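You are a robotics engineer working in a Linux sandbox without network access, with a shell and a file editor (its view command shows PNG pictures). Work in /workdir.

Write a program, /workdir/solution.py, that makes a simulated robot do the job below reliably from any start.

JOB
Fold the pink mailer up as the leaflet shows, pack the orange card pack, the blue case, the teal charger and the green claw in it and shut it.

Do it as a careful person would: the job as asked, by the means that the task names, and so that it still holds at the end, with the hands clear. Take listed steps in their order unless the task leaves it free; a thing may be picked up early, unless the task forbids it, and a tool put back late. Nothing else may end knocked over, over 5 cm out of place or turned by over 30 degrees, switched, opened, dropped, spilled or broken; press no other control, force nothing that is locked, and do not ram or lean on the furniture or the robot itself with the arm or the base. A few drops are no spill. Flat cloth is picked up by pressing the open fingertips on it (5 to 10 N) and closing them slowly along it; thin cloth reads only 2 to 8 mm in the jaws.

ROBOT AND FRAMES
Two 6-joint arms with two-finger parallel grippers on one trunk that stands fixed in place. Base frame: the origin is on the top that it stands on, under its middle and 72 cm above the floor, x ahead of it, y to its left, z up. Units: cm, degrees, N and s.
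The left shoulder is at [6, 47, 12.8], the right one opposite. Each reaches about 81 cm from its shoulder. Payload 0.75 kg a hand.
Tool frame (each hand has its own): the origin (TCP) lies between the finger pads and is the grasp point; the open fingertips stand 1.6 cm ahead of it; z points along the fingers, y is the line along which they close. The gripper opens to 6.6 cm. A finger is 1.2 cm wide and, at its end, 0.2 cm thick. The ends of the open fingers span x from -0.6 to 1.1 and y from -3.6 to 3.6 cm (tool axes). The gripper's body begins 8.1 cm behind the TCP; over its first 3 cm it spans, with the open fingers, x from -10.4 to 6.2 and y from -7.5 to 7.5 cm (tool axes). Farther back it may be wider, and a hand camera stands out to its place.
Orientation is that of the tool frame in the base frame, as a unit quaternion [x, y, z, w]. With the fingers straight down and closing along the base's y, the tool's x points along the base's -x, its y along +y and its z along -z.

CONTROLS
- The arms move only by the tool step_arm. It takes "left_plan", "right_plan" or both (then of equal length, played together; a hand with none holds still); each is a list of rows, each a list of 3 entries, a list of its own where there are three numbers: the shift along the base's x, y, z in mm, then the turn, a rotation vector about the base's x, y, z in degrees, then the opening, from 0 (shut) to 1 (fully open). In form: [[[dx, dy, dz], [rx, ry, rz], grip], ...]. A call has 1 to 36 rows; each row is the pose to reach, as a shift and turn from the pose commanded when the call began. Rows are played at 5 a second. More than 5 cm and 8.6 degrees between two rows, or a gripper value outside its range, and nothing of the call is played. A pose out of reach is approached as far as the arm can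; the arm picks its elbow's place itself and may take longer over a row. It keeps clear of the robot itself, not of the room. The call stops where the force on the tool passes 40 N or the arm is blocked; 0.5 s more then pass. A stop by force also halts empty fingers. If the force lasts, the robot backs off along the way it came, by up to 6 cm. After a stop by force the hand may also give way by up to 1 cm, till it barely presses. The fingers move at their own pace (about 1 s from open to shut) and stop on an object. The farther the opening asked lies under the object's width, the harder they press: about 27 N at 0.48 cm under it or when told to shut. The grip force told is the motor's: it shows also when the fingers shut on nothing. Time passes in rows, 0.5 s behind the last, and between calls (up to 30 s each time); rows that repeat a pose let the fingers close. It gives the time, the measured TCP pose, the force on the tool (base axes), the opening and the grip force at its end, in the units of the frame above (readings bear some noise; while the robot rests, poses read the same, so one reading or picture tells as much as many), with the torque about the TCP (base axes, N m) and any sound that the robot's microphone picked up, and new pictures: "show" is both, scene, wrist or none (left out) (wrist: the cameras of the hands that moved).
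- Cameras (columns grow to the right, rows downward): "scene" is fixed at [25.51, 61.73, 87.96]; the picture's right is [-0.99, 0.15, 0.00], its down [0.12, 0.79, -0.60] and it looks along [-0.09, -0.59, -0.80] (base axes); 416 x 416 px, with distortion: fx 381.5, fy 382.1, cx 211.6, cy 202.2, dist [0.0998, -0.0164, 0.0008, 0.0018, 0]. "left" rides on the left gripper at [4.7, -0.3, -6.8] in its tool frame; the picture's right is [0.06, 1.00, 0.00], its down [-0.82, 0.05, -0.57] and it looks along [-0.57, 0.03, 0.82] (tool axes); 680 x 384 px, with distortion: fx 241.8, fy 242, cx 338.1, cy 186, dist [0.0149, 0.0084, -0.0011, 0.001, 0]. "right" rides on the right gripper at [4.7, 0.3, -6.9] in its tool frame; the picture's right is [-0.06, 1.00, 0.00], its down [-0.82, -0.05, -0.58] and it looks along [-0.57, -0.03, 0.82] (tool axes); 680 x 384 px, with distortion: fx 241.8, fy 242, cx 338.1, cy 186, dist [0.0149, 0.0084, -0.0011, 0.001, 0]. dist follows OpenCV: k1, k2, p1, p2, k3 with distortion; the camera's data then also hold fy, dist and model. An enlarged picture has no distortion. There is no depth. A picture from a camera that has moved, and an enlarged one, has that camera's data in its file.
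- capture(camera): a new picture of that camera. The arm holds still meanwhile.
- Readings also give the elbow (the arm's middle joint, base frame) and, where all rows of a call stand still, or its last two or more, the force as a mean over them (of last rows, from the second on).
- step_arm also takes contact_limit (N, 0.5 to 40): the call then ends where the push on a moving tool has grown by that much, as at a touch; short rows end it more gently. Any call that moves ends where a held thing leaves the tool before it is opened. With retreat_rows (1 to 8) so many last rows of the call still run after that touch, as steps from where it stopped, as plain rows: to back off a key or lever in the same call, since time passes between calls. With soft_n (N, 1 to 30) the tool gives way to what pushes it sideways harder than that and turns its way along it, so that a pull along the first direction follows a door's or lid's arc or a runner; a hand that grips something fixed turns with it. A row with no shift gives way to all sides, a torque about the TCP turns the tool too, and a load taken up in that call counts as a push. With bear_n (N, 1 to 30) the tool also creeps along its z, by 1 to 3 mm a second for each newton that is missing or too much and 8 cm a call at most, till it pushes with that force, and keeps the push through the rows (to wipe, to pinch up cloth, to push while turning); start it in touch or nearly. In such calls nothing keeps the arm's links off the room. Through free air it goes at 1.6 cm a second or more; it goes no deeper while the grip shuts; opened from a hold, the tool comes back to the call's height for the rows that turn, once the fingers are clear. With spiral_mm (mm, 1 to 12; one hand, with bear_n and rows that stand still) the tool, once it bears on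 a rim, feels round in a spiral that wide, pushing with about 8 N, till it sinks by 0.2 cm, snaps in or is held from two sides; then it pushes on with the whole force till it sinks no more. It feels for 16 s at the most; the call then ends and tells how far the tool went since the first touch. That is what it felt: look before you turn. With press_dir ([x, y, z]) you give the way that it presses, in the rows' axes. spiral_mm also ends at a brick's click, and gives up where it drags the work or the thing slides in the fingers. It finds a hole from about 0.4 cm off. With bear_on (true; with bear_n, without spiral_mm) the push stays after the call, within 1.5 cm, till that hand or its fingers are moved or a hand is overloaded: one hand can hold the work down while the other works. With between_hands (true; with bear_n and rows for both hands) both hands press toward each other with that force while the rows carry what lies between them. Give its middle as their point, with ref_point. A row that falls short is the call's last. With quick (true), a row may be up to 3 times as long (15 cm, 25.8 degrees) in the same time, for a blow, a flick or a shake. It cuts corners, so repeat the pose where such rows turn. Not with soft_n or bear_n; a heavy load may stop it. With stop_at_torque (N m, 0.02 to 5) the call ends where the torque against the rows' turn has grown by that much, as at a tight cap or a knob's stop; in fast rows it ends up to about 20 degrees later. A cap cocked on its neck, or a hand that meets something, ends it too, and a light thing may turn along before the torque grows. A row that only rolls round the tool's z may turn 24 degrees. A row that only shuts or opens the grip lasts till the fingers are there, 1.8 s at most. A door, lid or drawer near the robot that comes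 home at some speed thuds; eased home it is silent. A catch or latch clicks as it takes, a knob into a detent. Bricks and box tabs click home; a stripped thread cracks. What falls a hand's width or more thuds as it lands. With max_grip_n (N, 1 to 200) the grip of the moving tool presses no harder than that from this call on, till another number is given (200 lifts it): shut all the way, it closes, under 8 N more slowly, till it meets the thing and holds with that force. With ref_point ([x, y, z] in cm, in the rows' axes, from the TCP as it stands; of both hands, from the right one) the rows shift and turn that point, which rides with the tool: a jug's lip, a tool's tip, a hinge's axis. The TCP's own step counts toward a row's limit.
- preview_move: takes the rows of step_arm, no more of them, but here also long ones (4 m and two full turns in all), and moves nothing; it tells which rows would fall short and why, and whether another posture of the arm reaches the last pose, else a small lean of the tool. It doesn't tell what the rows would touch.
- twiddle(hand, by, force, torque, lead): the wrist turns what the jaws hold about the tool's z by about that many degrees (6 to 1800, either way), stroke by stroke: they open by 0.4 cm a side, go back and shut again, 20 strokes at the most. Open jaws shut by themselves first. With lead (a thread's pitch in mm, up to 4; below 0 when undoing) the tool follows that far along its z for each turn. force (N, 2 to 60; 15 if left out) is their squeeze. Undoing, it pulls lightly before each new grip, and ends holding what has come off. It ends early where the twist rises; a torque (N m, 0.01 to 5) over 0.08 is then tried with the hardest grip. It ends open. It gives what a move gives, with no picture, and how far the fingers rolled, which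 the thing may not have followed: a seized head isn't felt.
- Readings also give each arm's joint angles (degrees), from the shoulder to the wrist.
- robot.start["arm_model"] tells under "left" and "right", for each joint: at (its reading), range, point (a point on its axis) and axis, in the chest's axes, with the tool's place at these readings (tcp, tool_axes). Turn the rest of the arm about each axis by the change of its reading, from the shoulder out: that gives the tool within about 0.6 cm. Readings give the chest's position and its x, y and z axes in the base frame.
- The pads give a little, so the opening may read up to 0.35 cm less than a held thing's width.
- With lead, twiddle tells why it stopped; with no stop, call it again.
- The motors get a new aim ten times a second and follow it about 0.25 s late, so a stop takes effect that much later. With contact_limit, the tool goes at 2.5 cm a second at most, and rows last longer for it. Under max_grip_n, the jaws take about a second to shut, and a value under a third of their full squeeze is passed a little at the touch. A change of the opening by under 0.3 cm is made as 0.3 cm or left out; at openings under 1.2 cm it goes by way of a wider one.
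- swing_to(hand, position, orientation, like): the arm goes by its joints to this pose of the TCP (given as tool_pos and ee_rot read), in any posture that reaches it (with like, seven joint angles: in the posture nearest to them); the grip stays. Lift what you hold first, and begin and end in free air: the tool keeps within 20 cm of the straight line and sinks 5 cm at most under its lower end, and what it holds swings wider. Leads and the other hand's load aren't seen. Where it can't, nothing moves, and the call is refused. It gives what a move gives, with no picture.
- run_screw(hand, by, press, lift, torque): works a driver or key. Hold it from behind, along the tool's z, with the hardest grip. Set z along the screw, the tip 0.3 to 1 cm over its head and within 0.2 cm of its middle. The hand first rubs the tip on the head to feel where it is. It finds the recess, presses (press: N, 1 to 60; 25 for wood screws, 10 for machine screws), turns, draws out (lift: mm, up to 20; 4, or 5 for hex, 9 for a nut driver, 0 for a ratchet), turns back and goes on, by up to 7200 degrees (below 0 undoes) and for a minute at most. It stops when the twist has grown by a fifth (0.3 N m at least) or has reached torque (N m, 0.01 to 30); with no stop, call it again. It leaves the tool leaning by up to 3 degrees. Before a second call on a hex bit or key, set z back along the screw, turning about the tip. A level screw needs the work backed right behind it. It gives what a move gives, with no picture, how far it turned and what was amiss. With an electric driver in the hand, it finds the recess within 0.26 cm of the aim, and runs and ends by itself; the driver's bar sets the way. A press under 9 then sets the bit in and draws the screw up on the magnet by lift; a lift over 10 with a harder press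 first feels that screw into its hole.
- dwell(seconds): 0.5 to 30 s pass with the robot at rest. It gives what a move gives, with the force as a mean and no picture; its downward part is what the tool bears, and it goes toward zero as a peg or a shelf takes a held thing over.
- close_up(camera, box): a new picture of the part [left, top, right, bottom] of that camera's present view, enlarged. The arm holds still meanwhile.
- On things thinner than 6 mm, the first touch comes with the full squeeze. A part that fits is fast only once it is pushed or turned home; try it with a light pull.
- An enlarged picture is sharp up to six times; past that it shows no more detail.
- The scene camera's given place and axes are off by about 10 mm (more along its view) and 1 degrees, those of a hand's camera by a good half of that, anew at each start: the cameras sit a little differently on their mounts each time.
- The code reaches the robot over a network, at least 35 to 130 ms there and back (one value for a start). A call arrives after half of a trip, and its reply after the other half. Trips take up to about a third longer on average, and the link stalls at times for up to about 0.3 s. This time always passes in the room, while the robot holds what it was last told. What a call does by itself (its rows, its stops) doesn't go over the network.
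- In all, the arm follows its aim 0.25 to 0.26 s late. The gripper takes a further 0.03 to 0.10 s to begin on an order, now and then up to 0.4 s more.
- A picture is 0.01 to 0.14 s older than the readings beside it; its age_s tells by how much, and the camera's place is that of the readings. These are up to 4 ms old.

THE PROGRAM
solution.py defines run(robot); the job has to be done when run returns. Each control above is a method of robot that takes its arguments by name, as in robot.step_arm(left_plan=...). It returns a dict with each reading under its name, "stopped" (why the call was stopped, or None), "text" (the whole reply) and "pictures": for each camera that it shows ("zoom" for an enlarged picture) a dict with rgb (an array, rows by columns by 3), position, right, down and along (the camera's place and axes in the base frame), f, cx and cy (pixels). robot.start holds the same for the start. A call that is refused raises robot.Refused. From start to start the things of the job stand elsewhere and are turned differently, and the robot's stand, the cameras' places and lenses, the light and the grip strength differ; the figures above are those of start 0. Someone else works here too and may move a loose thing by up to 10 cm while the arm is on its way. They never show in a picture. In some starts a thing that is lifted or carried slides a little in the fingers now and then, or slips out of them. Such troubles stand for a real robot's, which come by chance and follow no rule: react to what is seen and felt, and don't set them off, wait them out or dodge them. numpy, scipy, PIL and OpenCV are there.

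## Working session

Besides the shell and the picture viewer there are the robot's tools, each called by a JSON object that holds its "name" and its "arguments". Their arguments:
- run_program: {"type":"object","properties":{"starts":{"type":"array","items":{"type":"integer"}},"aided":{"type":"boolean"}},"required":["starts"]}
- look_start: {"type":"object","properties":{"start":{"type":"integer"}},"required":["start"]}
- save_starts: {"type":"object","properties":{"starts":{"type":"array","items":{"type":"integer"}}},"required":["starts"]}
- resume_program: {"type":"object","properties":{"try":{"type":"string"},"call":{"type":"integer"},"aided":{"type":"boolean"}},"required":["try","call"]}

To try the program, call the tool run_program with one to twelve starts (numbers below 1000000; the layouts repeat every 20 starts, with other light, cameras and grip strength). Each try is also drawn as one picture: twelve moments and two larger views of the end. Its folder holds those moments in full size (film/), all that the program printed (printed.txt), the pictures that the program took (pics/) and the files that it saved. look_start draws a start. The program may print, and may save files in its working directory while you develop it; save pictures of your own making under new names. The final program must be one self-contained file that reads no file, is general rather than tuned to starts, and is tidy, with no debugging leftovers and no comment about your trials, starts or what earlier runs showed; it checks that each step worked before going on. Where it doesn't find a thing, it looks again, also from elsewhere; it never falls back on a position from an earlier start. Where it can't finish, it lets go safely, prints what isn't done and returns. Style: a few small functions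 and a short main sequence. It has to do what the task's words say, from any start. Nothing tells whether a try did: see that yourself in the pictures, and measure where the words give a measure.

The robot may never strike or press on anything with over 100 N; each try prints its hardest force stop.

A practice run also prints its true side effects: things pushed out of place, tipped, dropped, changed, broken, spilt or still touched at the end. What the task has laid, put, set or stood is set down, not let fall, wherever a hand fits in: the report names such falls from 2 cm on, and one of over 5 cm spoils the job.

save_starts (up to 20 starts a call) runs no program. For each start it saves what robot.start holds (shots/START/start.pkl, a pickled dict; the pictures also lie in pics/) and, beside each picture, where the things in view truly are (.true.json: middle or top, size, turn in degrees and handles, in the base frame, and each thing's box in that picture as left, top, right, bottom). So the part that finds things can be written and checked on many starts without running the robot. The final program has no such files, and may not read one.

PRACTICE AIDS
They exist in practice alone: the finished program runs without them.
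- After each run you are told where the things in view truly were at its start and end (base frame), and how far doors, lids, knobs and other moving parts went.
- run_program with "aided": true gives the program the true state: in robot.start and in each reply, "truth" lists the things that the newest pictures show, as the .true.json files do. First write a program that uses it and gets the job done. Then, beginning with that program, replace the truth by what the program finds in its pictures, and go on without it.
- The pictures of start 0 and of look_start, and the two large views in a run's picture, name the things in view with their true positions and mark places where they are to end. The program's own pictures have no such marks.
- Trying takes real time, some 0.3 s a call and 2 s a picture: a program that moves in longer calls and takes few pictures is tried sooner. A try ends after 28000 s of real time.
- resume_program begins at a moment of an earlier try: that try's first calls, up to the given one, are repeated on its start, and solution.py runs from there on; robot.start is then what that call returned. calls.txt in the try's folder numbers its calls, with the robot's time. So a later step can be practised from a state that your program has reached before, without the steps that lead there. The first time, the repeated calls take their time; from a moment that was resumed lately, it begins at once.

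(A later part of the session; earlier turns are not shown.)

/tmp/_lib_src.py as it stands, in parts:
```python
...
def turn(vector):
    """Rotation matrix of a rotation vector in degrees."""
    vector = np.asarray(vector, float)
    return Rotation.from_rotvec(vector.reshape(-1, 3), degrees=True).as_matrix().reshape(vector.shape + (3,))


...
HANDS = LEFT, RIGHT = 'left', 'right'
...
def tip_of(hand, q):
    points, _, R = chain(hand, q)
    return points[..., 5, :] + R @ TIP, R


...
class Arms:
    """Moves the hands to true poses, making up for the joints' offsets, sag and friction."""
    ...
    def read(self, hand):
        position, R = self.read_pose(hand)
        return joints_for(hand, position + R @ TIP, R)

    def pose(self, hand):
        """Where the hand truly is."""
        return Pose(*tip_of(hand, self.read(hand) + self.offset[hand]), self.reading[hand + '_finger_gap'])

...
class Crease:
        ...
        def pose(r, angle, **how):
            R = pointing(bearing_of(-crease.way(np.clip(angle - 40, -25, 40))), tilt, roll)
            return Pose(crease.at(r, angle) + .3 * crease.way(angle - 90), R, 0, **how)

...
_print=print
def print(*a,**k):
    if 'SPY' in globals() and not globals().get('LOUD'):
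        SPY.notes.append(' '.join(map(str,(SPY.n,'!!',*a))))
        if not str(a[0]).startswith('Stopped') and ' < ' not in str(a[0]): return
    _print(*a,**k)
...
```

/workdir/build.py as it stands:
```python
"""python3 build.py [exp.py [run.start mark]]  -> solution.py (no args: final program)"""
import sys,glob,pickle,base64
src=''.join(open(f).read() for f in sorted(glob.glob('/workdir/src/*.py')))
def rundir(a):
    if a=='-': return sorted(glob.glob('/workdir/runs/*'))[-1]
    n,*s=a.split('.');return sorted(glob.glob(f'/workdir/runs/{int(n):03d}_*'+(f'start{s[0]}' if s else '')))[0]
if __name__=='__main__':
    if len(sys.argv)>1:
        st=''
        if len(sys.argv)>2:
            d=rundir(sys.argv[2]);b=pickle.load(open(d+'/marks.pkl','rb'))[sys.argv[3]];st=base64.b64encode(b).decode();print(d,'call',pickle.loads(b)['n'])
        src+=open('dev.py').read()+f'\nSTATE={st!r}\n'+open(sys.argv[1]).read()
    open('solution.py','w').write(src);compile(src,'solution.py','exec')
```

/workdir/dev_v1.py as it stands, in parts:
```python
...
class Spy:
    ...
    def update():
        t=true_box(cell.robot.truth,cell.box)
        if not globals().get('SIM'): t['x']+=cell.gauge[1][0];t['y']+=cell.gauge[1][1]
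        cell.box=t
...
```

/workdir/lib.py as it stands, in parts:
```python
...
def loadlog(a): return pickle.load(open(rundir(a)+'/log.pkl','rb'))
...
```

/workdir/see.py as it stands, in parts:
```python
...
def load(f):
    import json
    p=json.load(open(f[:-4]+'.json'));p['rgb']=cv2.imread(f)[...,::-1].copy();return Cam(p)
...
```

```bash
cd /workdir && cat src/b_arms.py src/d_cell.py
```

```text
# ---------------------------------------------------------------- moving

# Per joint: the sag under gravity (rad per N m), the lag that friction leaves, and the stiffness (N m per rad).
SAG = np.radians([0, .16, .11, .55, .35, 0])
LAG, LAG_PER_LOAD = np.radians([[.18, .55, .48, .25, .28, .22], [0, .07, 0, 0, 0, 0]])
STIFFNESS = np.array([160, 265, 227, 60, 60, 30.])
PARKED = {LEFT: np.radians([0, -22, 108, 0, 88, 0]), RIGHT: np.radians([0, -22, 108, 0, 88, 0])}

Posture = namedtuple('Posture', 'q gap force', defaults=[0 * Z])


class Arms:
    """Moves the hands to true poses, making up for the joints' offsets, sag and friction."""

    def __init__(self, robot):
        self.robot = robot
        self.offset = {hand: np.zeros(6) for hand in HANDS}     # true angles minus read ones
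        self.heading = {hand: np.zeros(6) for hand in HANDS}    # the way that each joint last moved
        self.reading, self.aim, self.sent = robot.start, {}, {}
        self.clicks, self.last_moved, self.adrift = 0, LEFT, True
        self.anchor()

    def anchor(self):
        """Rows count from the commanded pose, which is not told at the start or after a stop: command a known one."""
        for hand in HANDS * self.adrift:
            position, R = self.read_pose(hand)
            with suppress(self.robot.Refused):
                self.reading = self.robot.swing_to(hand=hand, position=(position + Z).tolist(), orientation=list(self.reading[hand + '_ee_rot']),
                                                   like=list(self.reading[hand + '_joint angles']))
            self.sent[hand] = position + Z, R
            self.aim[hand] = Posture(self.read(hand) + self.offset[hand], self.reading[hand + '_finger_gap'])
        self.adrift = False

    def back_off(self):
        """Let go of whatever the hands hold and draw them back, the working hand first."""
        for hand in self.last_moved, OTHER[self.last_moved]:
            tip, R, gap, *_ = self.pose(hand)
            if gap > .08 and self.reading[hand + '_grasp_force'] > 3:
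                gap = min(gap + 2, OPEN)
            away = tip + 7 * unit(.5 * Z - R[:, 2]) * (tip[2] < 15 or gap < OPEN - .2)
            for pose in Pose(tip, R, gap), Pose(away, R, gap, step=SLOW):
                with suppress(Failed):
                    self.follow(hand, [pose] * 2)
        self.anchor()

    def read_pose(self, hand):
        return np.array(self.reading[hand + '_tool_pos']), Rotation.from_quat(self.reading[hand + '_ee_rot']).as_matrix()

    def read(self, hand):
        position, R = self.read_pose(hand)
        return joints_for(hand, position + R @ TIP, R)

    def pose(self, hand):
        """Where the hand truly is."""
        return Pose(*tip_of(hand, self.read(hand) + self.offset[hand]), self.reading[hand + '_finger_gap'])

    def aimed(self, hand):
        return Pose(*tip_of(hand, self.aim[hand].q), *self.aim[hand][1:])

    def balls(self, hand):
        return arm_balls(hand, *self.aim[hand][:2])

    def set_offset(self, hand, offset):
        self.aim[hand] = self.aim[hand]._replace(q=self.aim[hand].q + offset - self.offset[hand])
        self.offset[hand] = offset

    def command(self, hand, posture):
        """The pose to ask for so that the arm comes to this posture next."""
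        points, axes, R = chain(hand, posture.q)
        weights = (8.8, points[2], 2), (5.9, points[4], 4), (8.8, (points[4] + points[5]) / 2, 6)
        gravity = sum(-weight / 100 * np.cross(axes, at - points)[:, 2] * (np.arange(6) < joints) for weight, at, joints in weights)
        push = np.cross(axes, points[5] + R @ TIP - points) @ posture.force / 100 / STIFFNESS
        self.heading[hand] = np.clip(self.heading[hand] + (posture.q - self.aim[hand].q + push / 2) / np.radians(.12), -1, 1)
        self.aim[hand] = posture
        points, _, R = chain(hand, posture.q - self.offset[hand] - SAG * gravity + push
                             + self.heading[hand] * (LAG + LAG_PER_LOAD * abs(gravity)))
        return points[5], R

    def send(self, rows, **options):
        """Send rows that give a position, axes and opening for each hand. Tells what went wrong, if anything."""
        try:
            self.reading = self.robot.step_arm(**options, **{hand + '_plan': [
                [(10 * (p - self.sent[hand][0])).tolist(), turn_of(R @ self.sent[hand][1].T).tolist(), float(np.clip(gap / OPEN, 0, 1))]
                for p, R, gap in (row[hand] for row in rows)] for hand in rows[0]})
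        except self.robot.Refused as refusal:
            return f'refused: {refusal}'
        self.sent.update({hand: row[:2] for hand, row in rows[-1].items()})
        self.clicks += str(self.reading.get('heard')).count('click')
        return self.reading['stopped'] or 'out of reach' in self.reading['text'] and 'a pose is out of reach'

    def spaced(self, rows):
        """The rows, with more between those that lie too far apart."""
        for last, now in zip([self.sent, *rows], rows):
            steps = {hand: (now[hand][0] - last[hand][0], turn_of(now[hand][1] @ last[hand][1].T)) for hand in now}
            count = 1 + int(max(max(np.linalg.norm(s) / 4.9, np.linalg.norm(t) / 8.5) for s, t in steps.values()))
            for share in np.arange(1, count + 1) / count:
                yield {hand: (last[hand][0] + s * share, turn(t * share) @ last[hand][1], now[hand][2]) for hand, (s, t) in steps.items()}

    def play(self, tracks, **options):
        """Go through equally long lists of postures, five a second."""
        self.last_moved = list(tracks)[0]
        rows = [{hand: (*self.command(hand, posture), posture.gap) for hand, posture in zip(tracks, postures)} for postures in zip(*tracks.values())]
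        while rows := list(self.spaced(rows)):
            trouble = self.send(rows[:36], **options)
            rows = rows[self.get_over(trouble, tracks) if trouble else 36:]

    def get_over(self, trouble, moving):
        """After a stop both arms rest where they are. Card that shifts in the fingers is no reason to give up: tell the rows done."""
        aims, resting = dict(self.aim), {hand: (*self.sent[hand], self.aim[hand].gap) for hand in HANDS if hand not in moving}
        for hand in HANDS:
            self.aim[hand] = Posture(self.read(hand) + self.offset[hand], self.aim[hand].gap)
            self.heading[hand] = np.zeros(6)
            self.sent[hand] = self.command(hand, self.aim[hand])
        self.adrift = True
        if not (stop := re.search(r'row (\d+).*left the tool', trouble)):
            raise Failed(trouble)
        self.aim = aims
        if resting and (trouble := self.send([resting])):
            self.get_over(trouble, HANDS)
        return int(stop[1])

    def move(self, paths, **options):
        """Go straight from pose to pose. The hands reach their nth poses together."""
        tracks, last = {hand: [] for hand in paths}, {hand: self.aimed(hand) for hand in paths}
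        for poses in zip(*paths.values()):
            now = dict(zip(paths, poses))
            turns = {hand: turn_of(now[hand].R @ last[hand].R.T) for hand in paths}
            count = 1 + int(max(max(np.linalg.norm(now[hand].tip - last[hand].tip) / now[hand].step, np.linalg.norm(turns[hand]) / 7,
                                    abs(now[hand].gap - last[hand].gap) / 1.3) for hand in paths))
            for hand in paths:
                a, b = last[hand], now[hand]
                for share in np.arange(1, count + 1) / count:
                    q = joints_for(hand, a.tip + (b.tip - a.tip) * share, turn(turns[hand] * share) @ a.R)
                    tracks[hand].append(Posture(q, a.gap + (b.gap - a.gap) * share, a.force + (b.force - a.force) * share))
            last = now
        self.play(tracks, **options)

    def insist(self, hand, pose):
        """Stay for the pose's pause and push as hard as it takes to get there, up to the pose's force."""
        points, axes, _ = chain(hand, self.aim[hand].q)
        way, push = unit(pose.force), np.linalg.norm(self.aim[hand].force)
        give = ((np.cross(axes, pose.tip - points) @ way) ** 2 / STIFFNESS).sum() / 100 + 1e-6
        for _ in range(pose.pause):
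            self.move({hand: [pose._replace(force=push * way)] * 2})
            push = np.clip(push + .8 * (pose.tip - self.pose(hand).tip) @ way / give, 0, np.linalg.norm(pose.force))

    def follow(self, hand, path):
        for (pause, squeeze), poses in groupby(path, lambda pose: (pose.pause, pose.squeeze)):
            if pause:
                self.insist(hand, next(poses))
            else:
                self.move({hand: list(poses)}, max_grip_n=squeeze)


def joint_line(hand, a, b):
    """Rows that go straight from the posture a to b."""
    length = np.linalg.norm(np.diff(tip_of(hand, np.linspace(a, b, 7))[0], axis=0), axis=1).sum()
    return np.linspace(a, b, 2 + int(max(length / 4, np.degrees(np.linalg.norm(b - a)) / 8)))[1:]


def route(hand, start, goal, room):
    """Rows from start to goal that keep room(postures) up: two trees of postures grow at random until they meet."""
    def is_free(a, b):
        track = np.linspace(a, b, 3 + int(np.linalg.norm(b - a) / .06))
        return (room(track) >= np.minimum(margin, (at_ends + 4 * cdist(track, [start, goal])).min(1))).all()

    def shortened(way):
        skip = next(n for n in range(len(way) - 1, 0, -1) if n == 1 or is_free(way[0], way[n]))
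        return [*joint_line(hand, way[0], way[skip]), *(shortened(way[skip:]) if skip < len(way) - 1 else [])]

    at_ends, random, trees = room(np.array([start, goal])) - .3, np.random.default_rng(0), ([[start]], [[goal]])
    for count, margin in enumerate(np.linspace(2.5, .8, 2000)):
        mine, other = trees[count % 2], trees[1 - count % 2]
        branch = mine[random.integers(len(mine))]
        step = np.radians(random.normal([0, -12, 0, 0, 0, 0], [20, 20, 20, 30, 30, 30])) * random.uniform(.1, 1) * (count > 0)
        branch = branch + [np.clip(branch[-1] + step, LOWEST, HIGHEST)]
        if is_free(*branch[-2:]):
            mine.append(branch)
            nearest = min(other, key=lambda twig: np.linalg.norm(twig[-1] - branch[-1]))
            for twig in other[0], other[-1], nearest:
                if is_free(branch[-1], twig[-1]):
                    return shortened((branch + twig[::-1])[::1 - count % 2 * 2])
    raise Failed(f'no free way for the {hand} arm')


# ---------------------------------------------------------------- the workplace

LENS_TO_TIP, SIGHT = np.array([-4.4, 0, 8.4]), unit([-.33, 0, 1])     # in the tool frame; the sight passes the fingers


class Cell:
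    """The robot with what it knows of the things on the table."""

    def __init__(self, robot):
        self.robot, self.arms = robot, Arms(robot)
        self.mounts = {camera: np.zeros(6) for camera in (*HANDS, 'scene')}
        self.white = dict.fromkeys(self.mounts, 1)              # the colour in which each camera sees the table
        self.scene = View(robot.start['pictures']['scene'], 'scene', self.arms)
        self.box = None
        self.unsure, self.locked, self.packed = [], [], []      # creases being worked, creases that are fast, things in the mailer
        self.setbacks = []                                      # where the mailer lay when attempts at the present step failed
        self.furniture = ROUND_POLE
        self.board = self.table = None

    def set_board(self, x, y, yaw):
        """The board lies square to the table, which reaches past everything on it. The leaflet leans behind the pole, before a wall."""
        self.board = np.array([x, y, (yaw + 90) % 180 - 90])
        middle, R = np.array([x, y, 0]), turn(self.board[2] * Z)
        plate = as_balls(table_grid((-15, -7), (15.1, 7.1), 1).reshape(-1, 3) @ R.T + middle - .3 * Z, 1)
        load = as_balls(table_grid((-12, -3), (12.1, 3.1), 2).reshape(-1, 3) @ R.T + middle + 1.7 * Z, 2.5)
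        leaflet = as_balls([R @ [-11 - z / 3, y, z] for y in range(-27, 19, 3) for z in range(0, 43, 3)], 3)
        leaflet = leaflet[distance(leaflet * [1, 1, 0, 1], plate) > 1]
        standing = np.vstack([plate[:, :3], *SHOULDER.values()]) @ R[:, :2]
        wall = as_balls([R @ [min(standing[:, 0].min() - 14, -28) - 1e4, 0, 30]], 1e4)
        self.furniture = np.vstack([ROUND_POLE, wall, leaflet, plate, load])
        self.table = R[:, :2], standing.min(0) - 12, standing.max(0) + 5

    def inland(self, points):
        """How far the points lie from the table's edges."""
        axes, low, high = self.table
        return np.minimum(points @ axes - low, high - points @ axes).min(-1)

    def corrected(self, view):
        view.place = view.true_place(self.mounts[view.camera], self.arms.offset.get(view.camera))
        return view

    def picture(self, camera):
        return self.corrected(View(self.robot.capture(camera=camera)['pictures'][camera], camera, self.arms, self.white[camera]))

    def close_up(self, points):
        """An enlarged picture of these points from the scene camera."""
        size = len(self.scene.pink)
        pixels = np.clip(self.corrected(self.scene).pixels(points), 0, size)
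        side = int(np.clip(np.ptp(pixels, axis=0).max() + 16, size / 6, size))
        left, top = np.clip((pixels.min(0) + pixels.max(0) - side) / 2, 0, size - side).astype(int).tolist()
        reply = self.robot.close_up(camera='scene', box=[left, top, left + side, top + side])
        return self.corrected(View(reply['pictures']['zoom'], 'scene', self.arms))

    def obstacles(self, hand):
        return np.vstack([self.furniture, self.arms.balls(OTHER[hand])] + ([box_balls(self.box)] if self.box else []))

    def swing(self, hand, q, gap=OPEN, load=False):
        def room(track):
            balls = arm_balls(hand, track, max(gap, self.arms.aim[hand].gap))
            if load:
                tip, R = tip_of(hand, track)
                balls = np.hstack([balls] + [as_balls(tip + x * R[..., 0], 2)[:, None] for x in (-4, 0, 4)])
            return np.c_[distance(balls, obstacles), distance(balls[:, :19], ROUND_BASE[hand]), balls[..., 2] - balls[..., 3], 2.5 + leeway(track) / 2].min(1)

        obstacles = self.obstacles(hand)
        self.arms.play({hand: [Posture(row, gap) for row in route(hand, self.arms.aim[hand].q, q, room)]})

    def travel(self, hand, pose, load=False):
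        self.swing(hand, joints_for(hand, pose.tip, pose.R), pose.gap, load)

    def park(self, *hands):
        for hand in hands:
            if abs(self.arms.aim[hand].q - PARKED[hand]).max() > .15:
                self.swing(hand, PARKED[hand])


@contextmanager
def optional(cell):
    """For a move that the job can do without."""
    try:
        yield
    except Failed:
        cell.arms.back_off()


def watch(cell, hand, target, reach=32, attempt=0):
    """Turn the hand's camera on the target from the arm's own side, and from elsewhere with each attempt."""
    toward = bearing_of(target - SHOULDER[hand])
    sides = np.roll([0, 35, -35], -attempt)
    R = np.array([pointing(toward + side, tilt) for side in sides for tilt in (18, 8, -4)])
    q = joints_for(hand, target + R @ (LENS_TO_TIP - reach * SIGHT), R)
    ease, q = leeway(q), np.clip(q, LOWEST, HIGHEST)
    room = distance(arm_balls(hand, q, OPEN), cell.obstacles(hand)).min(1)
    best = (np.minimum(room, 4) + np.clip(ease, -10, 4) / 10).argmax()
    if room[best] < 2.5:
        cell.park(hand)
    elif abs(q[best] - cell.arms.aim[hand].q).max() > .08:
        cell.swing(hand, q[best])


def viewpoints(cell, hand, target, count):
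    """Postures, as unlike each other as may be, from which the hand's camera looks at the target."""
    random = np.random.default_rng(1)
    R = turn(random.normal(0, 28, (1500, 3)) * [1, 1, 0]) @ turn(random.uniform(-180, 180, (1500, 1)) * Z) @ turn(180 * Y)
    eye = target + random.normal(0, 5, (1500, 3)) * [1, 1, 0] - R @ SIGHT * random.uniform(22, 32, (1500, 1))
    tip = eye + R @ LENS_TO_TIP
    q = joints_for(hand, tip, R)
    q = q[(leeway(q) > 12) & (abs(q[:, 3]) < 1.5) & (abs(q[:, 5]) < 2.3) & (tip[:, 2] > 11) & (R[:, 2, 2] < -.6)
          & (np.linalg.norm(tip - SHOULDER[hand], axis=1) > 16)]
    balls = arm_balls(hand, q, OPEN)
    q = q[(distance(balls, cell.obstacles(hand)).min(1) > 6) & (balls[:, :19, 0].min(1) > 8) & (balls[..., 2].min(1) > 10)]
    if len(q) < count:
        raise Failed(f'the {hand} hand cannot get a view of the mailer')
    chosen = [abs(q[:, 3:] - [0, 1, 0]).sum(1).argmin()]
    while len(chosen) < count:
        chosen.append(cdist(q * [2, 2, 2, 1, 1.5, .8], q[chosen] * [2, 2, 2, 1, 1.5, .8]).min(1).argmax())
    return sorted(q[chosen], key=lambda angles: angles[5])


def table_colour(cell, views):
    """The colour, at a brightness of 1, that the table has round the flat blank."""
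    around = (EDGE + 2.5 * EDGE_NORMAL)[RIM]
    around = placed(frames(cell.box), around, EDGE_PANEL[RIM])[panel_at(around) < 0]
    colours = np.vstack([sample(view.rgb, view.pixels(around)[None])[0] for view in views])
    colours = colours[colours[:, 1] > .7 * np.percentile(colours[:, 1], 90)]
    return np.median(colours / colours.mean(1, keepdims=True), 0)


def calibrate(cell):
    """Use the flat blank as a target to find the joints' offsets and the cameras' true places."""
    blank = box_balls(cell.box)[:, :3]
    middle = np.array([cell.box['x'], cell.box['y'], 0])
    views = [cell.close_up(blank)]
    for hand in HANDS:
        for q in viewpoints(cell, hand, middle, 9):
            with optional(cell):
                cell.swing(hand, q)
                cell.arms.reading = cell.robot.dwell(seconds=.5)
                views.append(cell.picture(hand))
        with optional(cell):
            cell.park(hand)
    for _ in range(2):
        fixes = [(view, fix) for view in views if (fix := locate_camera(cell.corrected(view), cell.box))]
        cell.box, offsets, cell.mounts = calibration_from(fixes, cell.box)
        for hand in HANDS:
            cell.arms.set_offset(hand, offsets[hand])
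    cell.white.update({hand: table_colour(cell, [view for view in views if view.camera == hand]) for hand in HANDS})
    return views


def survey(cell):
    """Find the blank and the board, then calibrate."""
    cell.park(RIGHT, LEFT)
    views = [cell.picture('scene')]
    for hand, x, y in (LEFT, 35, 15), (RIGHT, 25, -20), (LEFT, 25, 28), (RIGHT, 28, 0):
        if not (spot_blank(views) and spot_board(views)):
            watch(cell, hand, np.array([x, y, 0]))
            views.append(cell.picture(hand))
            cell.park(hand)
    cell.box, board = spot_blank(views), spot_board(views)
    if not (cell.box and board):
        raise Failed('the mailer or the board is nowhere to be seen')
    cell.set_board(*board)
    views += calibrate(cell)
    cell.set_board(*spot_board([cell.corrected(view) for view in views]) or board)


def outline_points(box, margin):
    points = box_balls(box)[:, :3]
    return np.vstack([points + margin * way for way in (X, Y, -X, -Y)])


def look(cell):
    """Bring the mailer's state up to date from all three cameras."""
    middle = np.array([cell.box['x'], cell.box['y'], 3])
    worked = placed(frames(cell.box), FACE, FACE_PANEL)[carried_by(*cell.unsure or ['floor'])[FACE_PANEL]].mean(0)
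    cell.arms.anchor()
    for attempt in range(3):
        for hand in sorted(HANDS, key=lambda hand: cell.arms.aimed(hand).tip[2]):
            with optional(cell):
                watch(cell, hand, (middle + worked) / 2, attempt=attempt)
        views = [cell.close_up(outline_points(cell.box, 4 + 5 * attempt)), *map(cell.picture, HANDS)]
        seen = see_mailer(views, cell.box, cell.unsure, [name for name in list(PANELS)[1:] if name not in cell.locked])
        if support(views, seen, carried_by('floor')) > 120:
            cell.box, cell.unsure = seen, []
            return
    raise Failed('the mailer cannot be made out')


def glance(cell):
    """Check with the scene camera that the mailer has stayed in its place."""
    views, whole = [cell.close_up(outline_points(cell.box, 4))], carried_by('floor')
    seen = see_mailer(views, cell.box, [], [])
    shift = abs(box_balls(seen) - box_balls(cell.box)).max()
    if shift > .6 and support(views, seen, whole) > max(support(views, cell.box, whole), 0) + 30:
        cell.box = seen
        if shift > 3:
            raise Failed('the mailer has moved')
```

```bash
cd /workdir && cat > t19.py <<'E'
"""t19.py RUN.START from to : error of both hands per call"""
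exec(open('lib.py').read())
def errs(e):
    A=Arms.__new__(Arms);A.reading=e;A.offset=e['offset']
    return {h:A.pose(h).tip-tip_of(h,e['aim'][h][0])[0] for h in HANDS}
if __name__=='__main__':
  L=loadlog(sys.argv[1])
  for e in L:
    if int(sys.argv[2])<=e['n']<=int(sys.argv[3]) and 'left_tool_pos' in e:
        E=errs(e);t=e['text'].split('\n')[0][:110]
        _print(e['n'],e['call'][:5],e['tag'],e['left_tool_pos'],E[LEFT].round(1),E[RIGHT].round(1),t)
E
python3 t19.py 48.109 574 622
```

```text
577 step_  [30.86, 14.88, 20.87] [-0.4  0.2 -0.4] [-0.3 -0.2  0.1] clock: 1433.0
579 step_  [44.4, 3.79, 13.34] [ 0.  -0.   0.2] [-0.3 -0.2  0.2] clock: 1463.9
581 step_ gcr l [44.45, 3.75, 13.49] [ 0.1 -0.   0.2] [-0.3 -0.2  0.2] clock: 1465.0
582 step_ gcr l [44.2, 5.66, 18.48] [-0.7  0.6 -1.6] [-0.3 -0.2  0.2] clock: 1469.5
583 step_ gcr l [44.32, 5.59, 18.97] [ 0.1 -0.1  0.5] [ 0. -0.  0.] clock: 1470.4
584 step_ gcr l [44.32, 5.59, 19.0] [ 0.1 -0.1  0.5] [ 0. -0.  0.] clock: 1471.4
585 swing gcr l [44.28, 5.63, 19.02] [-0.  0.  0.] [-0.2 -0.   0.6] clock: 1472.2
586 step_  [13.43, 11.12, 27.83] [-0.1  0.   1.9] [0.1 0.  0.1] clock: 1477.0
590 step_  [26.58, 8.74, 22.81] [-0.2  0.2  1.7] [0.1 0.  0.2] clock: 1480.1
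592 step_  [33.25, 46.7, 27.22] [-0.1  0.   1.9] [ 0.1 -0.   0.2] clock: 1505.0
593 step_  [21.26, 5.77, 12.35] [-0.4  0.1  1.8] [ 0.1 -0.   0.2] clock: 1508.0
594 step_ slide l [20.99, 5.67, 7.17] [-0.3  0.2  1.6] [ 0.2 -0.   0.2] clock: 1511.8
595 step_ slide l [21.41, -0.92, 7.13] [-0.2  0.4  1.6] [ 0.1 -0.   0.2] clock: 1514.0
596 step_ slide l [21.08, -1.31, 13.3] [-0.4  0.   1.8] [ 0.1 -0.   0.2] clock: 1517.5
597 step_  [19.55, 6.7, 27.8] [-0.2  0.1  1.8] [ 0.1 -0.   0.2] clock: 1519.5
598 step_  [19.52, 6.86, 27.79] [-0.2  0.3  1.8] [0.  0.1 0. ] clock: 1524.7
602 step_  [33.32, 46.87, 27.13] [-0.1  0.2  1.8] [0.  0.3 0.2] clock: 1534.1
603 step_  [33.16, 46.86, 27.46] [-0.2  0.2  2.1] [ 0.1 -0.   0.1] clock: 1537.1
605 step_  [33.17, 46.86, 27.48] [-0.2  0.2  2.1] [0.1 0.  0. ] clock: 1538.0
606 step_ gcr r [33.21, 46.85, 27.5] [-0.2  0.2  2.1] [ 0.1 -0.   0.1] clock: 1539.8
608 step_ gcr r [33.19, 46.85, 27.63] [-0.2  0.2  2.3] [ 0.1 -0.  -0. ] clock: 1547.5
609 step_ gcr r [33.19, 46.85, 27.64] [-0.2  0.2  2.3] [ 0.1 -0.  -0.1] clock: 1548.3
610 step_  [33.19, 46.85, 27.66] [-0.2  0.2  2.3] [0.  0.  0.2] clock: 1549.8
611 step_ gcr r [33.18, 46.88, 27.72] [-0.2  0.2  2.4] [ 3.6  3.3 -7.7] clock: 1558.0
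612 step_ gcr r [33.17, 46.88, 27.74] [-0.2  0.2  2.4] [ 0.  0. -0.] clock: 1560.4
613 step_ gcr r [33.17, 46.88, 27.76] [-0.2  0.2  2.4] [ 0.2  0.  -0. ] clock: 1564.2
614 step_ gcr r [26.44, 8.58, 22.72] [-0.3  0.1  1.6] [-0.  -0.  -0.1] clock: 1569.3
616 step_  [38.54, 8.18, 15.19] [-0.1  0.1  1.8] [-0.1 -0.  -0.1] clock: 1577.6
618 step_  [38.43, 8.18, 15.14] [ 0.  -0.   1.8] [-0.1 -0.  -0.1] clock: 1578.5
619 step_ gcr l [37.59, 7.53, 8.5] [-0.3  0.   1.9] [-0.2 -0.  -0.1] clock: 1580.3
621 step_ gcr l [37.37, 7.2, 13.26] [-0.2 -0.1  1.8] [-0.2 -0.  -0. ] clock: 1588.1
622 step_ gcr l [37.14, 7.18, 15.08] [-0.2 -0.1  1.8] [-0.2 -0.  -0. ] clock: 1589.2
```

```bash
cd /workdir && cat > t20.py <<'E'
exec(open('lib.py').read())
L=loadlog(sys.argv[1])
for e in L:
    if int(sys.argv[2])<=e['n']<=int(sys.argv[3]) and 'left_tool_pos' in e:
        _print(e['n'],e['call'],e['left_tool_pos'],e['right_tool_pos'],e['left_joint angles'],'|',' / '.join(l for l in e['text'].split('\n') if not l.startswith(('left_','right_','clock','chest')))[:500])
E
python3 t20.py 48.109 581 586; python3 t20.py 48.103 68 76;  python3 t19.py 48.103 68 80
```

```text
581 step_arm [44.45, 3.75, 13.49] [32.58, -47.47, 25.38] [42.3, 44.8, 0.0, 40.5, 17.6, 87.9, 105.6] | left joints allow a turn about the tool's z of: [280.0, -70.0]
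582 step_arm [44.2, 5.66, 18.48] [32.57, -47.47, 25.38] [41.0, 50.8, 0.0, 19.2, 18.9, 106.8, 110.0] | left joints allow a turn about the tool's z of: [280.0, -60.0] / stops so far: 1, the hardest at 40 N / stopped in row 15 (left hand): the force on the tool passed its limit at 40 N (the readings are from after the stop); the commanded pose is now the measured one
583 step_arm [44.32, 5.59, 18.97] [32.57, -47.47, 25.38] [41.0, 50.3, 0.0, 19.1, 18.8, 106.3, 109.7] | right joints allow a turn about the tool's z of: [170.0, -170.0] / stops so far: 1, the hardest at 40 N
584 step_arm [44.32, 5.59, 19.0] [32.57, -47.47, 25.38] [41.0, 50.3, 0.0, 19.1, 18.8, 106.3, 109.7] | right joints allow a turn about the tool's z of: [170.0, -170.0] / stops so far: 1, the hardest at 40 N
585 swing_to [44.28, 5.63, 19.02] [32.37, -47.47, 25.93] [41.0, 50.2, 0.0, 19.3, 18.8, 106.4, 109.7] | stops so far: 1, the hardest at 40 N
586 step_arm [13.43, 11.12, 27.83] [32.43, -47.46, 26.06] [75.7, -11.6, 0.0, 95.7, 5.0, 75.5, -0.6] | left joints allow a turn about the tool's z of: [170.0, -170.0] / stops so far: 1, the hardest at 40 N
68 step_arm [17.26, -3.41, 1.79] [7.13, -24.13, 1.86] [73.5, 36.2, 0.0, 77.7, 11.4, 62.1, 14.8] | left joints allow a turn about the tool's z of: [190.0, -160.0] / right joints allow a turn about the tool's z of: [50.0, -290.0] / stops so far: 1, the hardest at 40 N / stopped in row 13 (right hand): the force on the tool passed its limit at 40 N (the readings are from after the stop); the commanded pose is now the measured one
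69 step_arm [17.25, -3.41, 1.8] [7.13, -24.13, 1.87] [73.5, 36.1, 0.0, 77.7, 11.4, 62.1, 14.7] | left joints allow a turn about the tool's z of: [190.0, -160.0] / stops so far: 1, the hardest at 40 N
70 step_arm [17.84, -2.78, 8.35] [7.12, -24.11, 1.89] [72.6, 31.1, 0.0, 73.3, 11.0, 71.9, 14.9] | left joints allow a turn about the tool's z of: [190.0, -160.0] / stops so far: 1, the hardest at 40 N
71 step_arm [17.86, -2.82, 8.42] [7.11, -24.09, 1.89] [72.6, 31.1, 0.0, 73.2, 11.0, 71.9, 14.9] | right joints allow a turn about the tool's z of: [50.0, -290.0] / stops so far: 1, the hardest at 40 N
72 step_arm [17.97, -2.87, 8.75] [9.17, -22.98, 8.31] [72.5, 31.0, 0.0, 72.8, 10.7, 72.3, 15.4] | right joints allow a turn about the tool's z of: [50.0, -290.0] / stops so far: 1, the hardest at 40 N
73 swing_to [17.91, -2.54, 8.86] [9.19, -22.96, 8.34] [72.5, 30.9, 0.0, 72.5, 10.6, 73.6, 15.5] | stops so far: 1, the hardest at 40 N
74 swing_to [17.91, -2.55, 8.87] [9.08, -23.35, 8.65] [72.5, 31.0, 0.0, 72.5, 10.6, 73.7, 15.5] | stops so far: 1, the hardest at 40 N
75 step_arm [22.4, 0.25, 22.61] [9.1, -23.3, 8.7] [64.7, 17.8, 0.0, 68.6, 15.1, 80.6, -47.0] | left joints allow a turn about the tool's z of: [120.0, -220.0] / stops so far: 1, the hardest at 40 N
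76 step_arm [22.4, 0.26, 23.15] [14.7, -23.05, 22.32] [64.7, 17.6, 0.0, 68.0, 15.1, 81.0, -47.1] | right joints allow a turn about the tool's z of: [170.0, -170.0] / stops so far: 1, the hardest at 40 N
68 step_ slide r [17.26, -3.41, 1.79] [ 2.8  3.4 -0.2] [-10.6   6.3  -0. ] clock: 137.2
69 step_ slide r [17.25, -3.41, 1.8] [-0. -0.  0.] [-0.  0.  0.] clock: 138.2
70 step_ slide r [17.84, -2.78, 8.35] [-0.   0.2 -0.4] [-0.  0.  0.] clock: 141.8
71 step_ slide r [17.86, -2.82, 8.42] [-0.   0.1 -0.3] [-0.  0. -0.] clock: 142.8
72 step_ slide r [17.97, -2.87, 8.75] [ 0.1  0.1 -0. ] [ 0.  -0.1 -0.2] clock: 146.4
73 swing slide r [17.91, -2.54, 8.86] [0.1 0.4 0.1] [ 0.  -0.  -0.1] clock: 147.2
74 swing slide r [17.91, -2.55, 8.87] [ 0. -0.  0.] [-0.1 -0.5  0.2] clock: 148.0
75 step_  [22.4, 0.25, 22.61] [ 0.  -0.1  0. ] [0.  0.1 0.1] clock: 150.5
76 step_  [22.4, 0.26, 23.15] [ 0.  -0.1  0.6] [-0.1  0.   0.2] clock: 156.7
80 step_  [32.7, 46.43, 25.08] [ 0. -0. -0.] [0.  0.2 0.6] clock: 168.2
```

```bash
cd /workdir && cat > an16.py <<'E'
"""history of the top creases after the roll"""
import sys,pickle,build
for r in sys.argv[1:]:
    L=pickle.load(open(build.rundir(r)+'/log.pkl','rb'))
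    for s in 'left','right':
        o=[];last=0;outer=0
        for e in L:
            T={t['name']:t for t in e.get('truth',[])}
            t=T.get(f'pink mailer {s} wall top')
            if 'click' in str(e.get('heard')) and o: o.append('C')
            if t and t['now']>70 and abs(t['now']-last)>1.2:
                last=t['now'];o.append(f"{e['n']}{e['tag'].split(' ')[0]}:{last:.0f}")
        print(r,s[0],' '.join(o))
E
python3 an16.py 48.100 48.101 48.103 48.105 48.106 48.107 48.110 48.111 48.112 48.113 48.117
```

```text
48.100 l 360laso:99 361laso:76 362laso:74 C 366laso:83 C
48.100 r 424laso:99 425laso:79 428laso:71 429laso:73 C 430laso:84 442pashr:91
48.101 l 379laso:92 380laso:73 381laso:70 384laso:72 C 385laso:83 C
48.101 r 446laso:92 447laso:78 451laso:71 452laso:75 454laso:78 C 459laso:85 549slide:84
48.103 l 365laso:99 366laso:83 367laso:72 368laso:70 372laso:73 C 373laso:82 385pashr:88 C
48.103 r 432laso:99 433laso:87 434laso:70 436laso:72 437laso:75 C 438laso:84
48.105 l 448laso:94 449laso:78 451laso:70 C 452laso:80 464pashr:84
48.105 r 392laso:95 393laso:78 394laso:75 396laso:76 C 398laso:84 411pashr:93 C
48.106 l 452laso:99 453laso:77 454laso:72 455laso:74 456laso:76 457laso:80 C 458laso:81 C
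48.106 r 519laso:99 520laso:81 522laso:72 C 523laso:81 535pashr:90
48.107 l 347laso:100 349laso:75 351laso:77 352laso:78 C 353laso:84 365pashr:88 C
48.107 r 411laso:99 412laso:82 414laso:71 C 415laso:81
48.110 l 326laso:99 327laso:76 329laso:72 330laso:75 C 331laso:80 343pashr:84 C
48.110 r 389laso:99 390laso:80 391laso:70 C 395laso:84
48.111 l 359laso:98 360laso:86 361laso:74 362laso:81 C 365laso:80 377pashr:82 C
48.111 r 423laso:99 424laso:87 425laso:70 426laso:76 C 427laso:81
48.112 l 340laso:99 341laso:71 C 346laso:82 C
48.112 r 395laso:99 396laso:72 399laso:70 400laso:72 C 401laso:82 413pashr:94
48.113 l 369laso:94 370laso:79 372laso:73 C 373laso:81 385pashr:89 C
48.113 r 433laso:99 434laso:88 435laso:76 C 437laso:80 449pashr:87
48.117 l 339laso:99 340laso:77 341laso:74 342laso:75 C 343laso:80 C
48.117 r 401laso:99 402laso:79 403laso:74 404laso:75 405laso:80 C 407laso:81 418pashr:85
```

```bash
cd /workdir && cat > an17.py <<'E'
"""rim presses: slope of the fingertip (positive: inner end lower) and result"""
exec(open('lib.py').read())
for r in sys.argv[1:]:
    L=loadlog(r);T={}
    for i,e in enumerate(L):
        old=dict(T);T.update({t['name']:t for t in e.get('truth',[])})
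        if e['tag'].startswith('pashr') and e['call']=='step_arm' and not L[i-1]['tag'].startswith('pashr'):
            h=LEFT if e['tag'][-1]=='l' else RIGHT
            A=Arms.__new__(Arms);A.reading=e;A.offset=e['offset'];p=A.pose(h);b=e['box'];R=turn(b['yaw']*Z)
            tip=(p.tip-[b['x'],b['y'],0])@R;Rl=R.T@p.R;s=np.sign(tip[0]);n='pink mailer %s wall top'%('right' if s>0 else 'left')
            x=Rl[:,0]*np.sign(Rl[0,0])*s
            new=[t['now'] for f in L[i:i+5] for t in f.get('truth',[]) if t['name']==n]
            _print(r,e['n'],h[0],tip.round(1),'slope %.0f'%np.degrees(np.arctan2(x[2],abs(x[0]))),'z',(Rl[:,2]*[s,1,1]).round(2),old[n]['now'],new[:1])
E
python3 an17.py 48.100 48.101 48.103 48.105 48.106 48.107 48.109 48.110 48.111 48.112 48.113 48.117
```

```text
48.100 378 l [-10.5  -1.7  11.6] slope -11 z [-0.1   0.1  -0.99] 83.2 [83.2]
48.100 442 l [10.2 -2.  11.6] slope -11 z [-0.1   0.09 -0.99] 83.5 [91.0]
48.101 398 r [-10.6  -2.   11.5] slope -8 z [-0.14 -0.   -0.99] 82.6 [82.6]
48.101 471 l [10.4 -2.  11.8] slope -11 z [-0.1   0.09 -0.99] 83.6 [83.6]
48.103 385 r [-10.4  -1.9  11.6] slope 0 z [ 0.    0.13 -0.99] 82.1 [87.9]
48.103 450 l [10.2 -1.8 11.6] slope -11 z [-0.1  -0.1  -0.99] 83.5 [83.5]
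48.105 411 r [10.5 -2.  11.7] slope 11 z [ 0.1   0.09 -0.99] 83.8 [92.6]
48.105 464 r [-10.2  -2.1  11.7] slope -11 z [-0.1   0.09 -0.99] 80.0 [83.8]
48.106 471 r [-10.5  -2.2  11.7] slope -8 z [-0.14 -0.   -0.99] 81.2 [81.8]
48.106 535 l [10.2 -2.  11.5] slope 0 z [ 0.    0.13 -0.99] 81.0 [90.0]
48.107 365 r [-10.5  -2.1  11.7] slope 0 z [-0.1   0.1  -0.99] 83.5 [88.2]
48.107 427 l [10.2 -1.9 11.6] slope -11 z [-0.1   0.1  -0.99] 81.1 [81.1]
48.109 400 r [10.2 -2.1 11.5] slope 8 z [ 0.14 -0.   -0.99] 81.5 [87.4]
48.109 453 r [-10.2  -2.   11.5] slope -11 z [-0.1   0.1  -0.99] 80.5 [82.4]
48.110 343 r [-10.2  -1.9  11.5] slope -8 z [-0.14  0.   -0.99] 80.1 [83.8]
48.110 407 l [10.2 -2.  11.7] slope -11 z [-0.1  -0.1  -0.99] 83.1 [83.1]
48.111 377 r [-10.5  -2.1  11.7] slope -8 z [-0.14 -0.   -0.99] 79.9 [82.1]
48.111 439 l [10.2 -1.9 11.6] slope -11 z [-0.1   0.09 -0.99] 81.5 [81.7]
48.112 358 l [-10.6  -1.9  11.7] slope -12 z [-0.1   0.11 -0.99] 82.8 [82.8]
48.112 413 r [10.2 -2.1 11.8] slope 11 z [ 0.09  0.1  -0.99] 81.5 [93.5]
48.113 385 r [-10.5  -2.1  11.7] slope -0 z [-0.1   0.1  -0.99] 80.7 [89.4]
48.113 449 l [10.1 -1.9 11.5] slope -12 z [-0.1   0.1  -0.99] 80.6 [87.0]
48.117 355 r [-10.2  -2.1  11.6] slope -11 z [-0.1   0.1  -0.99] 80.6 [80.6]
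48.117 418 l [10.2 -2.  11.7] slope -11 z [-0.1   0.1  -0.99] 81.4 [85.1]
```

```bash
cd /workdir && cat src/a_model.py
```

```text
"""Fold the pink mailer, pack the four things in it and shut it.

Lengths are in cm and forces in N. Joint angles are in radians, all other angles in degrees.
"""
import re
from collections import namedtuple
from contextlib import contextmanager, suppress
from itertools import groupby, product
from typing import Callable, NamedTuple

import cv2
import numpy as np
from scipy.ndimage import distance_transform_edt, gaussian_filter1d, grey_erosion
from scipy.optimize import least_squares
from scipy.spatial.distance import cdist
from scipy.spatial.transform import Rotation


class Failed(Exception):
    """A step did not work."""


# ---------------------------------------------------------------- geometry

X, Y, Z = np.eye(3)


def unit(v):
    v = np.asarray(v, float)
    return v / (np.linalg.norm(v, axis=-1, keepdims=True) + 1e-12)


def turn(vector):
    """Rotation matrix of a rotation vector in degrees."""
    vector = np.asarray(vector, float)
    return Rotation.from_rotvec(vector.reshape(-1, 3), degrees=True).as_matrix().reshape(vector.shape + (3,))


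def turn_of(R):
    return Rotation.from_matrix(R).as_rotvec(degrees=True)


def bearing_of(v):
    return np.degrees(np.arctan2(v[1], v[0]))


def sin(degrees):
    return np.sin(np.radians(degrees))


def cos(degrees):
    return np.cos(np.radians(degrees))


# ---------------------------------------------------------------- the arms

HANDS = LEFT, RIGHT = 'left', 'right'
OTHER = {LEFT: RIGHT, RIGHT: LEFT}
SHOULDER = {LEFT: np.array([6, 47, 12.8]), RIGHT: np.array([6, -47, 12.8])}
UPPER_ARM, CRANK, FOREARM, WRIST = 30.59, np.radians(11.22), 30.0, 19.98
LINKS = np.array([0 * Z, UPPER_ARM * (np.sin(CRANK) * X + np.cos(CRANK) * Z), FOREARM * Z, 0 * Z, WRIST * Z, 0 * Z])
AXES = np.array([Z, Y, Y, Z, Y, Z])
TIP = np.array([0.3, 0, 1.6])       # midway between the fingertips, in the tool frame
OPEN = 6.6
FLIPS = 1, -1                       # the hand works the same when it is rolled by half a turn
# The joints keep to these angles: inside their range, off a straight or folded elbow and off a straight wrist.
LOWEST, HIGHEST = np.radians([[-150, -95, 37, -166, 10, -166], [150, 66, 155, 166, 121, 166]])

# Balls (x, y, z, radius; from TIP) that cover one shut finger, and the rest of the hand.
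FINGER = np.array([[0, .1, -.4, .4], [0, .5, -2, 1.1], [-.2, 1, -4, 1.7], [-.4, 1.5, -6.5, 2.4]])
PALM = np.array([[-.2, y, -10.2, 2] for y in (-6, -3, 0, 3, 6)]
                + [[4.3, 0, -9.5, 2], [-5, 0, -13, 3], [-8.2, 0, -12.8, 3.2], [0, 0, -14, 3.4], [0, 0, -18, 3.4], [0, 0, -21.6, 3.6]])

# Where a hand is to be: its TIP, the tool's axes (columns), the opening, the force it pushes with,
# how far it moves in one row on the way there, the seconds it stays, and how hard it may squeeze.
CREEP, SLOW, STEADY, BRISK = .2, .5, 1.2, 2
Pose = namedtuple('Pose', 'tip R gap force step pause squeeze', defaults=[0 * Z, STEADY, 0, 200])


def pointing(bearing, tilt, roll=0):
    """Tool axes, tilted from straight down toward the bearing. At roll 0 the fingertips are level, at 90 one is above the other."""
    return turn(bearing * Z) @ turn((180 - tilt) * Y) @ turn(roll * Z)


def chain(hand, q):
    """The points and axes of the six joints (the last point is the TCP), and the tool's axes."""
    R, p, points, axes = np.eye(3), SHOULDER[hand] + 0 * q[..., :3], [], []
    for i in range(6):
        R = R @ turn(np.degrees(q[..., i, None]) * AXES[i])
        points.append(p)
        axes.append(R @ AXES[i])
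        p = p + R @ LINKS[i]
    return np.stack(points, -2), np.stack(axes, -2), R


def tip_of(hand, q):
    points, _, R = chain(hand, q)
    return points[..., 5, :] + R @ TIP, R


def joints_for(hand, tip, R):
    """Joint angles with the elbow up; out of reach the arm is stretched."""
    wrist = tip - R @ (TIP + WRIST * Z) - SHOULDER[hand]
    bend = np.arccos(np.clip(((wrist ** 2).sum(-1) - UPPER_ARM ** 2 - FOREARM ** 2) / (2 * UPPER_ARM * FOREARM), -1, 1))
    lean = (np.arctan2(np.hypot(wrist[..., 0], wrist[..., 1]), wrist[..., 2])
            - np.arctan2(FOREARM * np.sin(bend), UPPER_ARM + FOREARM * np.cos(bend)))
    swing = np.arctan2(wrist[..., 1], wrist[..., 0])
    M = turn(-np.degrees(lean + bend)[..., None] * Y) @ turn(-np.degrees(swing)[..., None] * Z) @ R
    return np.stack([swing, lean - CRANK, bend + CRANK, np.arctan2(M[..., 1, 2], M[..., 0, 2]),
                     np.arccos(np.clip(M[..., 2, 2], -1, 1)), np.arctan2(M[..., 2, 1], -M[..., 2, 0])], -1)


def leeway(q):
    """Degrees left to the nearest joint limit, or till the wrist comes over the shoulder."""
    return np.minimum(np.degrees(np.minimum(q - LOWEST, HIGHEST - q)).min(-1), np.degrees(q[..., 1] + q[..., 2] / 2) - 5)


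def hand_balls(tip, R, gap):
    """Balls that cover a hand (or one in each of several poses): eight for the fingers, then the rest."""
    finger = FINGER + [0, gap / 2, 0, 0]
    local = np.vstack([finger, finger * [1, -1, 1, 1], PALM])
    centres = tip[..., None, :] + local[:, :3] @ R.swapaxes(-1, -2)
    return np.concatenate([centres, local[:, 3:] + 0 * centres[..., :1]], -1)


def arm_balls(hand, q, gap):
    """Like hand_balls for the postures q, followed by balls for the forearm and the upper arm."""
    points, axes, R = chain(hand, q)
    shoulder, elbow, wrist = (points[..., [joint], :] for joint in (1, 2, 4))
    share, corner = np.linspace(0, 1, 7)[1:, None], elbow - np.cross(axes[..., [1], :], elbow - shoulder) * np.sin(CRANK)
    centres = np.concatenate([a + (b - a) * share for a, b in ((wrist, elbow), (shoulder, corner))], -2)
    links = np.concatenate([centres, 3.6 + 0 * centres[..., :1]], -1)
    return np.concatenate([hand_balls(points[..., 5, :] + R @ TIP, R, gap), links], -2)


def in_parts(function, rows):
    """The function's results for many rows, worked out a few at a time."""
    return np.concatenate([function(part) for part in np.array_split(rows, 1 + len(rows) // 500)])


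def distance(balls, others):
    """The least distance of each ball from any of the others."""
    return in_parts(lambda part: (cdist(part[:, :3], others[:, :3]) - others[:, 3]).min(1) - part[:, 3], balls.reshape(-1, 4)).reshape(balls.shape[:-1])


def as_balls(points, radius):
    return np.c_[points, np.full(len(points), radius)]


POLE = np.array([[0, 0, 1, 5.2], [0, 0, 12, 2]])
ROUND_POLE = np.array([[0, 0, z, 6.8 if z < 20 else 5] for z in range(0, 60, 3)])      # the robot keeps its arms out of this
BASES = {hand: np.array([[x, y, 0, 10], [x, y, 12, 8], [x - 12, y, 2, 6]]) for hand, (x, y, _) in SHOULDER.items()}
ROUND_BASE = {hand: np.vstack([BASES[hand], [x, y, 4.5, 11.8]]) for hand, (x, y, _) in SHOULDER.items()}      # and its hands out of this


# ---------------------------------------------------------------- the mailer
# Its frame lies under the middle of its floor, with y toward the lid. Parts on the side +x end in '+'.

CARD = 0.3
WALL_Y, LID_Y, TUCK_Y = 6.66, 12.96, 25.94
EAR_X, OUTER_X, TOP_X, INNER_X, END_X, WING_X, WING_END = 10.5, 10.84, 17.13, 17.81, 23.83, 9.7, 15.03
SIDE = {1: '+', -1: '-'}
HALF_UP = 40        # where the back wall comes to rest until a side is locked

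# The panel it hangs on, a point of that crease, the way from there into the panel, its outline on the flat blank.
Panel = namedtuple('Panel', 'parent crease outward outline')


def blank_panels():
    def both_sides(half):
        return half + [(-x, y) for x, y in half[::-1]]

    def side(outline, s, t=1):
        return [(s * x, t * y) for x, y in outline][::s * t]

    def band(half):
        return [(x, -y) for x, y in half] + half[::-1]

    ear = [(EAR_X, 6.99), (16.33, 6.99), (16.69, 7.38), (16.69, 11.13), (14.17, 12.5), (EAR_X, 12.77)]
    inner = band([(INNER_X, 6.38), (END_X, 6.06), (END_X, 4.7), (24.08, 4.5), (24.08, 2.5), (END_X, 2.3)])
    wing = [(WING_X, 13.27), (10.68, 13.46), (12.17, 14.33), (13.6, 16.06), (WING_END, 18.62), (WING_END, 23.3), (WING_X, 25.28)]
    panels = {'floor': (None, 0, Z, both_sides([(OUTER_X, -WALL_Y), (OUTER_X, WALL_Y)])),
              'front': ('floor', WALL_Y, -Y, both_sides([(.4, -11.95), (.9, -12.35), (1.1, -LID_Y), (EAR_X, -LID_Y), (EAR_X, -WALL_Y)])),
              'back': ('floor', WALL_Y, Y, both_sides([(EAR_X, WALL_Y), (EAR_X, LID_Y)])),
              'lid': ('back', LID_Y, Y, both_sides([(WING_X, LID_Y), (WING_X, TUCK_Y)])),
              'tuck': ('lid', TUCK_Y, Y, both_sides([(9.19, TUCK_Y), (9.19, 29.7), (8.55, 30.98), (7.3, 31.6)]))}
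    for s, n in SIDE.items():
        panels.update({'outer' + n: ('floor', OUTER_X, s * X, side(band([(OUTER_X, 6.78), (TOP_X, 6.78)]), s)),
                       'top' + n: ('outer' + n, TOP_X, s * X, side(band([(TOP_X, 6.38), (INNER_X, 6.38)]), s)),
                       'inner' + n: ('top' + n, INNER_X, s * X, side(inner, s)),
                       'front ear' + n: ('front', EAR_X, s * X, side(ear, s, -1)),
                       'back ear' + n: ('back', EAR_X, s * X, side(ear, s)),
                       'wing' + n: ('lid', WING_X, s * X, side(wing, s))})
    return {name: Panel(parent, at * way + CARD / 2 * Z, way, np.float32(outline))
            for name, (parent, at, way, outline) in panels.items()}


PANELS = blank_panels()
SLOTS = [np.float32([(s * 10.145 + a * .225, t * 3.51 + b * 1.36) for a, b in ((-1, -1), (-1, 1), (1, 1), (1, -1))])
         for s in SIDE for t in SIDE]
CHART = np.zeros((800, 800), np.uint8)          # the panels' numbers from 1, on a grid of 1 mm
for number, panel in enumerate(PANELS.values(), 1):
    cv2.fillPoly(CHART, [np.int32(np.round(panel.outline * 10 + 400))], number)


def panel_at(flat):
    """Index of the panel at points of the flat blank, or -1."""
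    cell = np.clip(np.round(flat[..., :2] * 10 + 400), 0, 799).astype(int)
    return CHART[cell[..., 1], cell[..., 0]].astype(int) - 1


def along(outline, step):
    """Points along an outline, and its outward normals there."""
    points, normals = [], []
    for a, b in zip(outline, np.roll(outline, -1, 0)):
        count = int(np.linalg.norm(b - a) / step)
        points += [[*(a + (b - a) * (i + .5) / count), 0] for i in range(count)]
        normals += [unit([b[1] - a[1], a[0] - b[0], 0])] * count
    return np.array(points), np.array(normals)


def panel_edges():
    """Points on the panels' edges, their outward normals, their panels and the panels creased to them (-1 at a cut)."""
    found, names = [], list(PANELS)
    for index, outline in list(enumerate(p.outline for p in PANELS.values())) + [(0, slot) for slot in SLOTS]:
        points, normals = along(outline, .4)
        beyond = [b if b >= 0 and (names[index] == PANELS[names[b]].parent or names[b] == PANELS[names[index]].parent) else -1
                  for b in panel_at(points + .14 * normals)]
        found.append(np.c_[points + CARD / 2 * Z, normals, np.full(len(points), index), beyond])
    found = np.vstack(found)
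    return found[:, :3], found[:, 3:6], *found[:, 6:].T.astype(int)


EDGE, EDGE_NORMAL, EDGE_PANEL, EDGE_BEYOND = panel_edges()
RIM = np.flatnonzero(EDGE_BEYOND < 0)[::3]
FACE = np.array([[x, y, CARD / 2] for x in np.arange(-23.25, 24, 1.5) for y in np.arange(-12, 32, 1.5)])
FACE = FACE[panel_at(FACE) >= 0]
FACE_PANEL = panel_at(FACE)


def flat_box(x, y, yaw):
    """The mailer's state: its place on the table, the angle of each crease, and how far it has tipped over backward."""
    return dict(dict.fromkeys(list(PANELS)[1:], 0.), x=x, y=y, yaw=yaw, tipped=0.)


def frames(box):
    """For each panel, the turn and shift from the flat blank to the base frame."""
    R, tipping = turn([box['yaw'] * Z, -box['tipped'] * X])
    found = {'floor': (R @ tipping, [box['x'], box['y'], 0] + R @ (Y - tipping @ Y) * WALL_Y)}
    folds = turn([np.cross(p.outward, Z) * box[name] for name, p in PANELS.items() if p.parent])
    for (name, panel), fold in zip(list(PANELS.items())[1:], folds):
        R, shift = found[panel.parent]
        found[name] = R @ fold, R @ (panel.crease - fold @ panel.crease) + shift
    return tuple(map(np.array, zip(*found.values())))


def frame_of(box, name):
    return tuple(part[list(PANELS).index(name)] for part in frames(box))


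def placed(frame, points, panels):
    return np.einsum('nij,nj->ni', frame[0][panels], points) + frame[1][panels]


def box_balls(box):
    frame = frames(box)
    return as_balls(np.vstack([placed(frame, FACE, FACE_PANEL), placed(frame, EDGE[RIM], EDGE_PANEL[RIM])]), CARD / 2)
```

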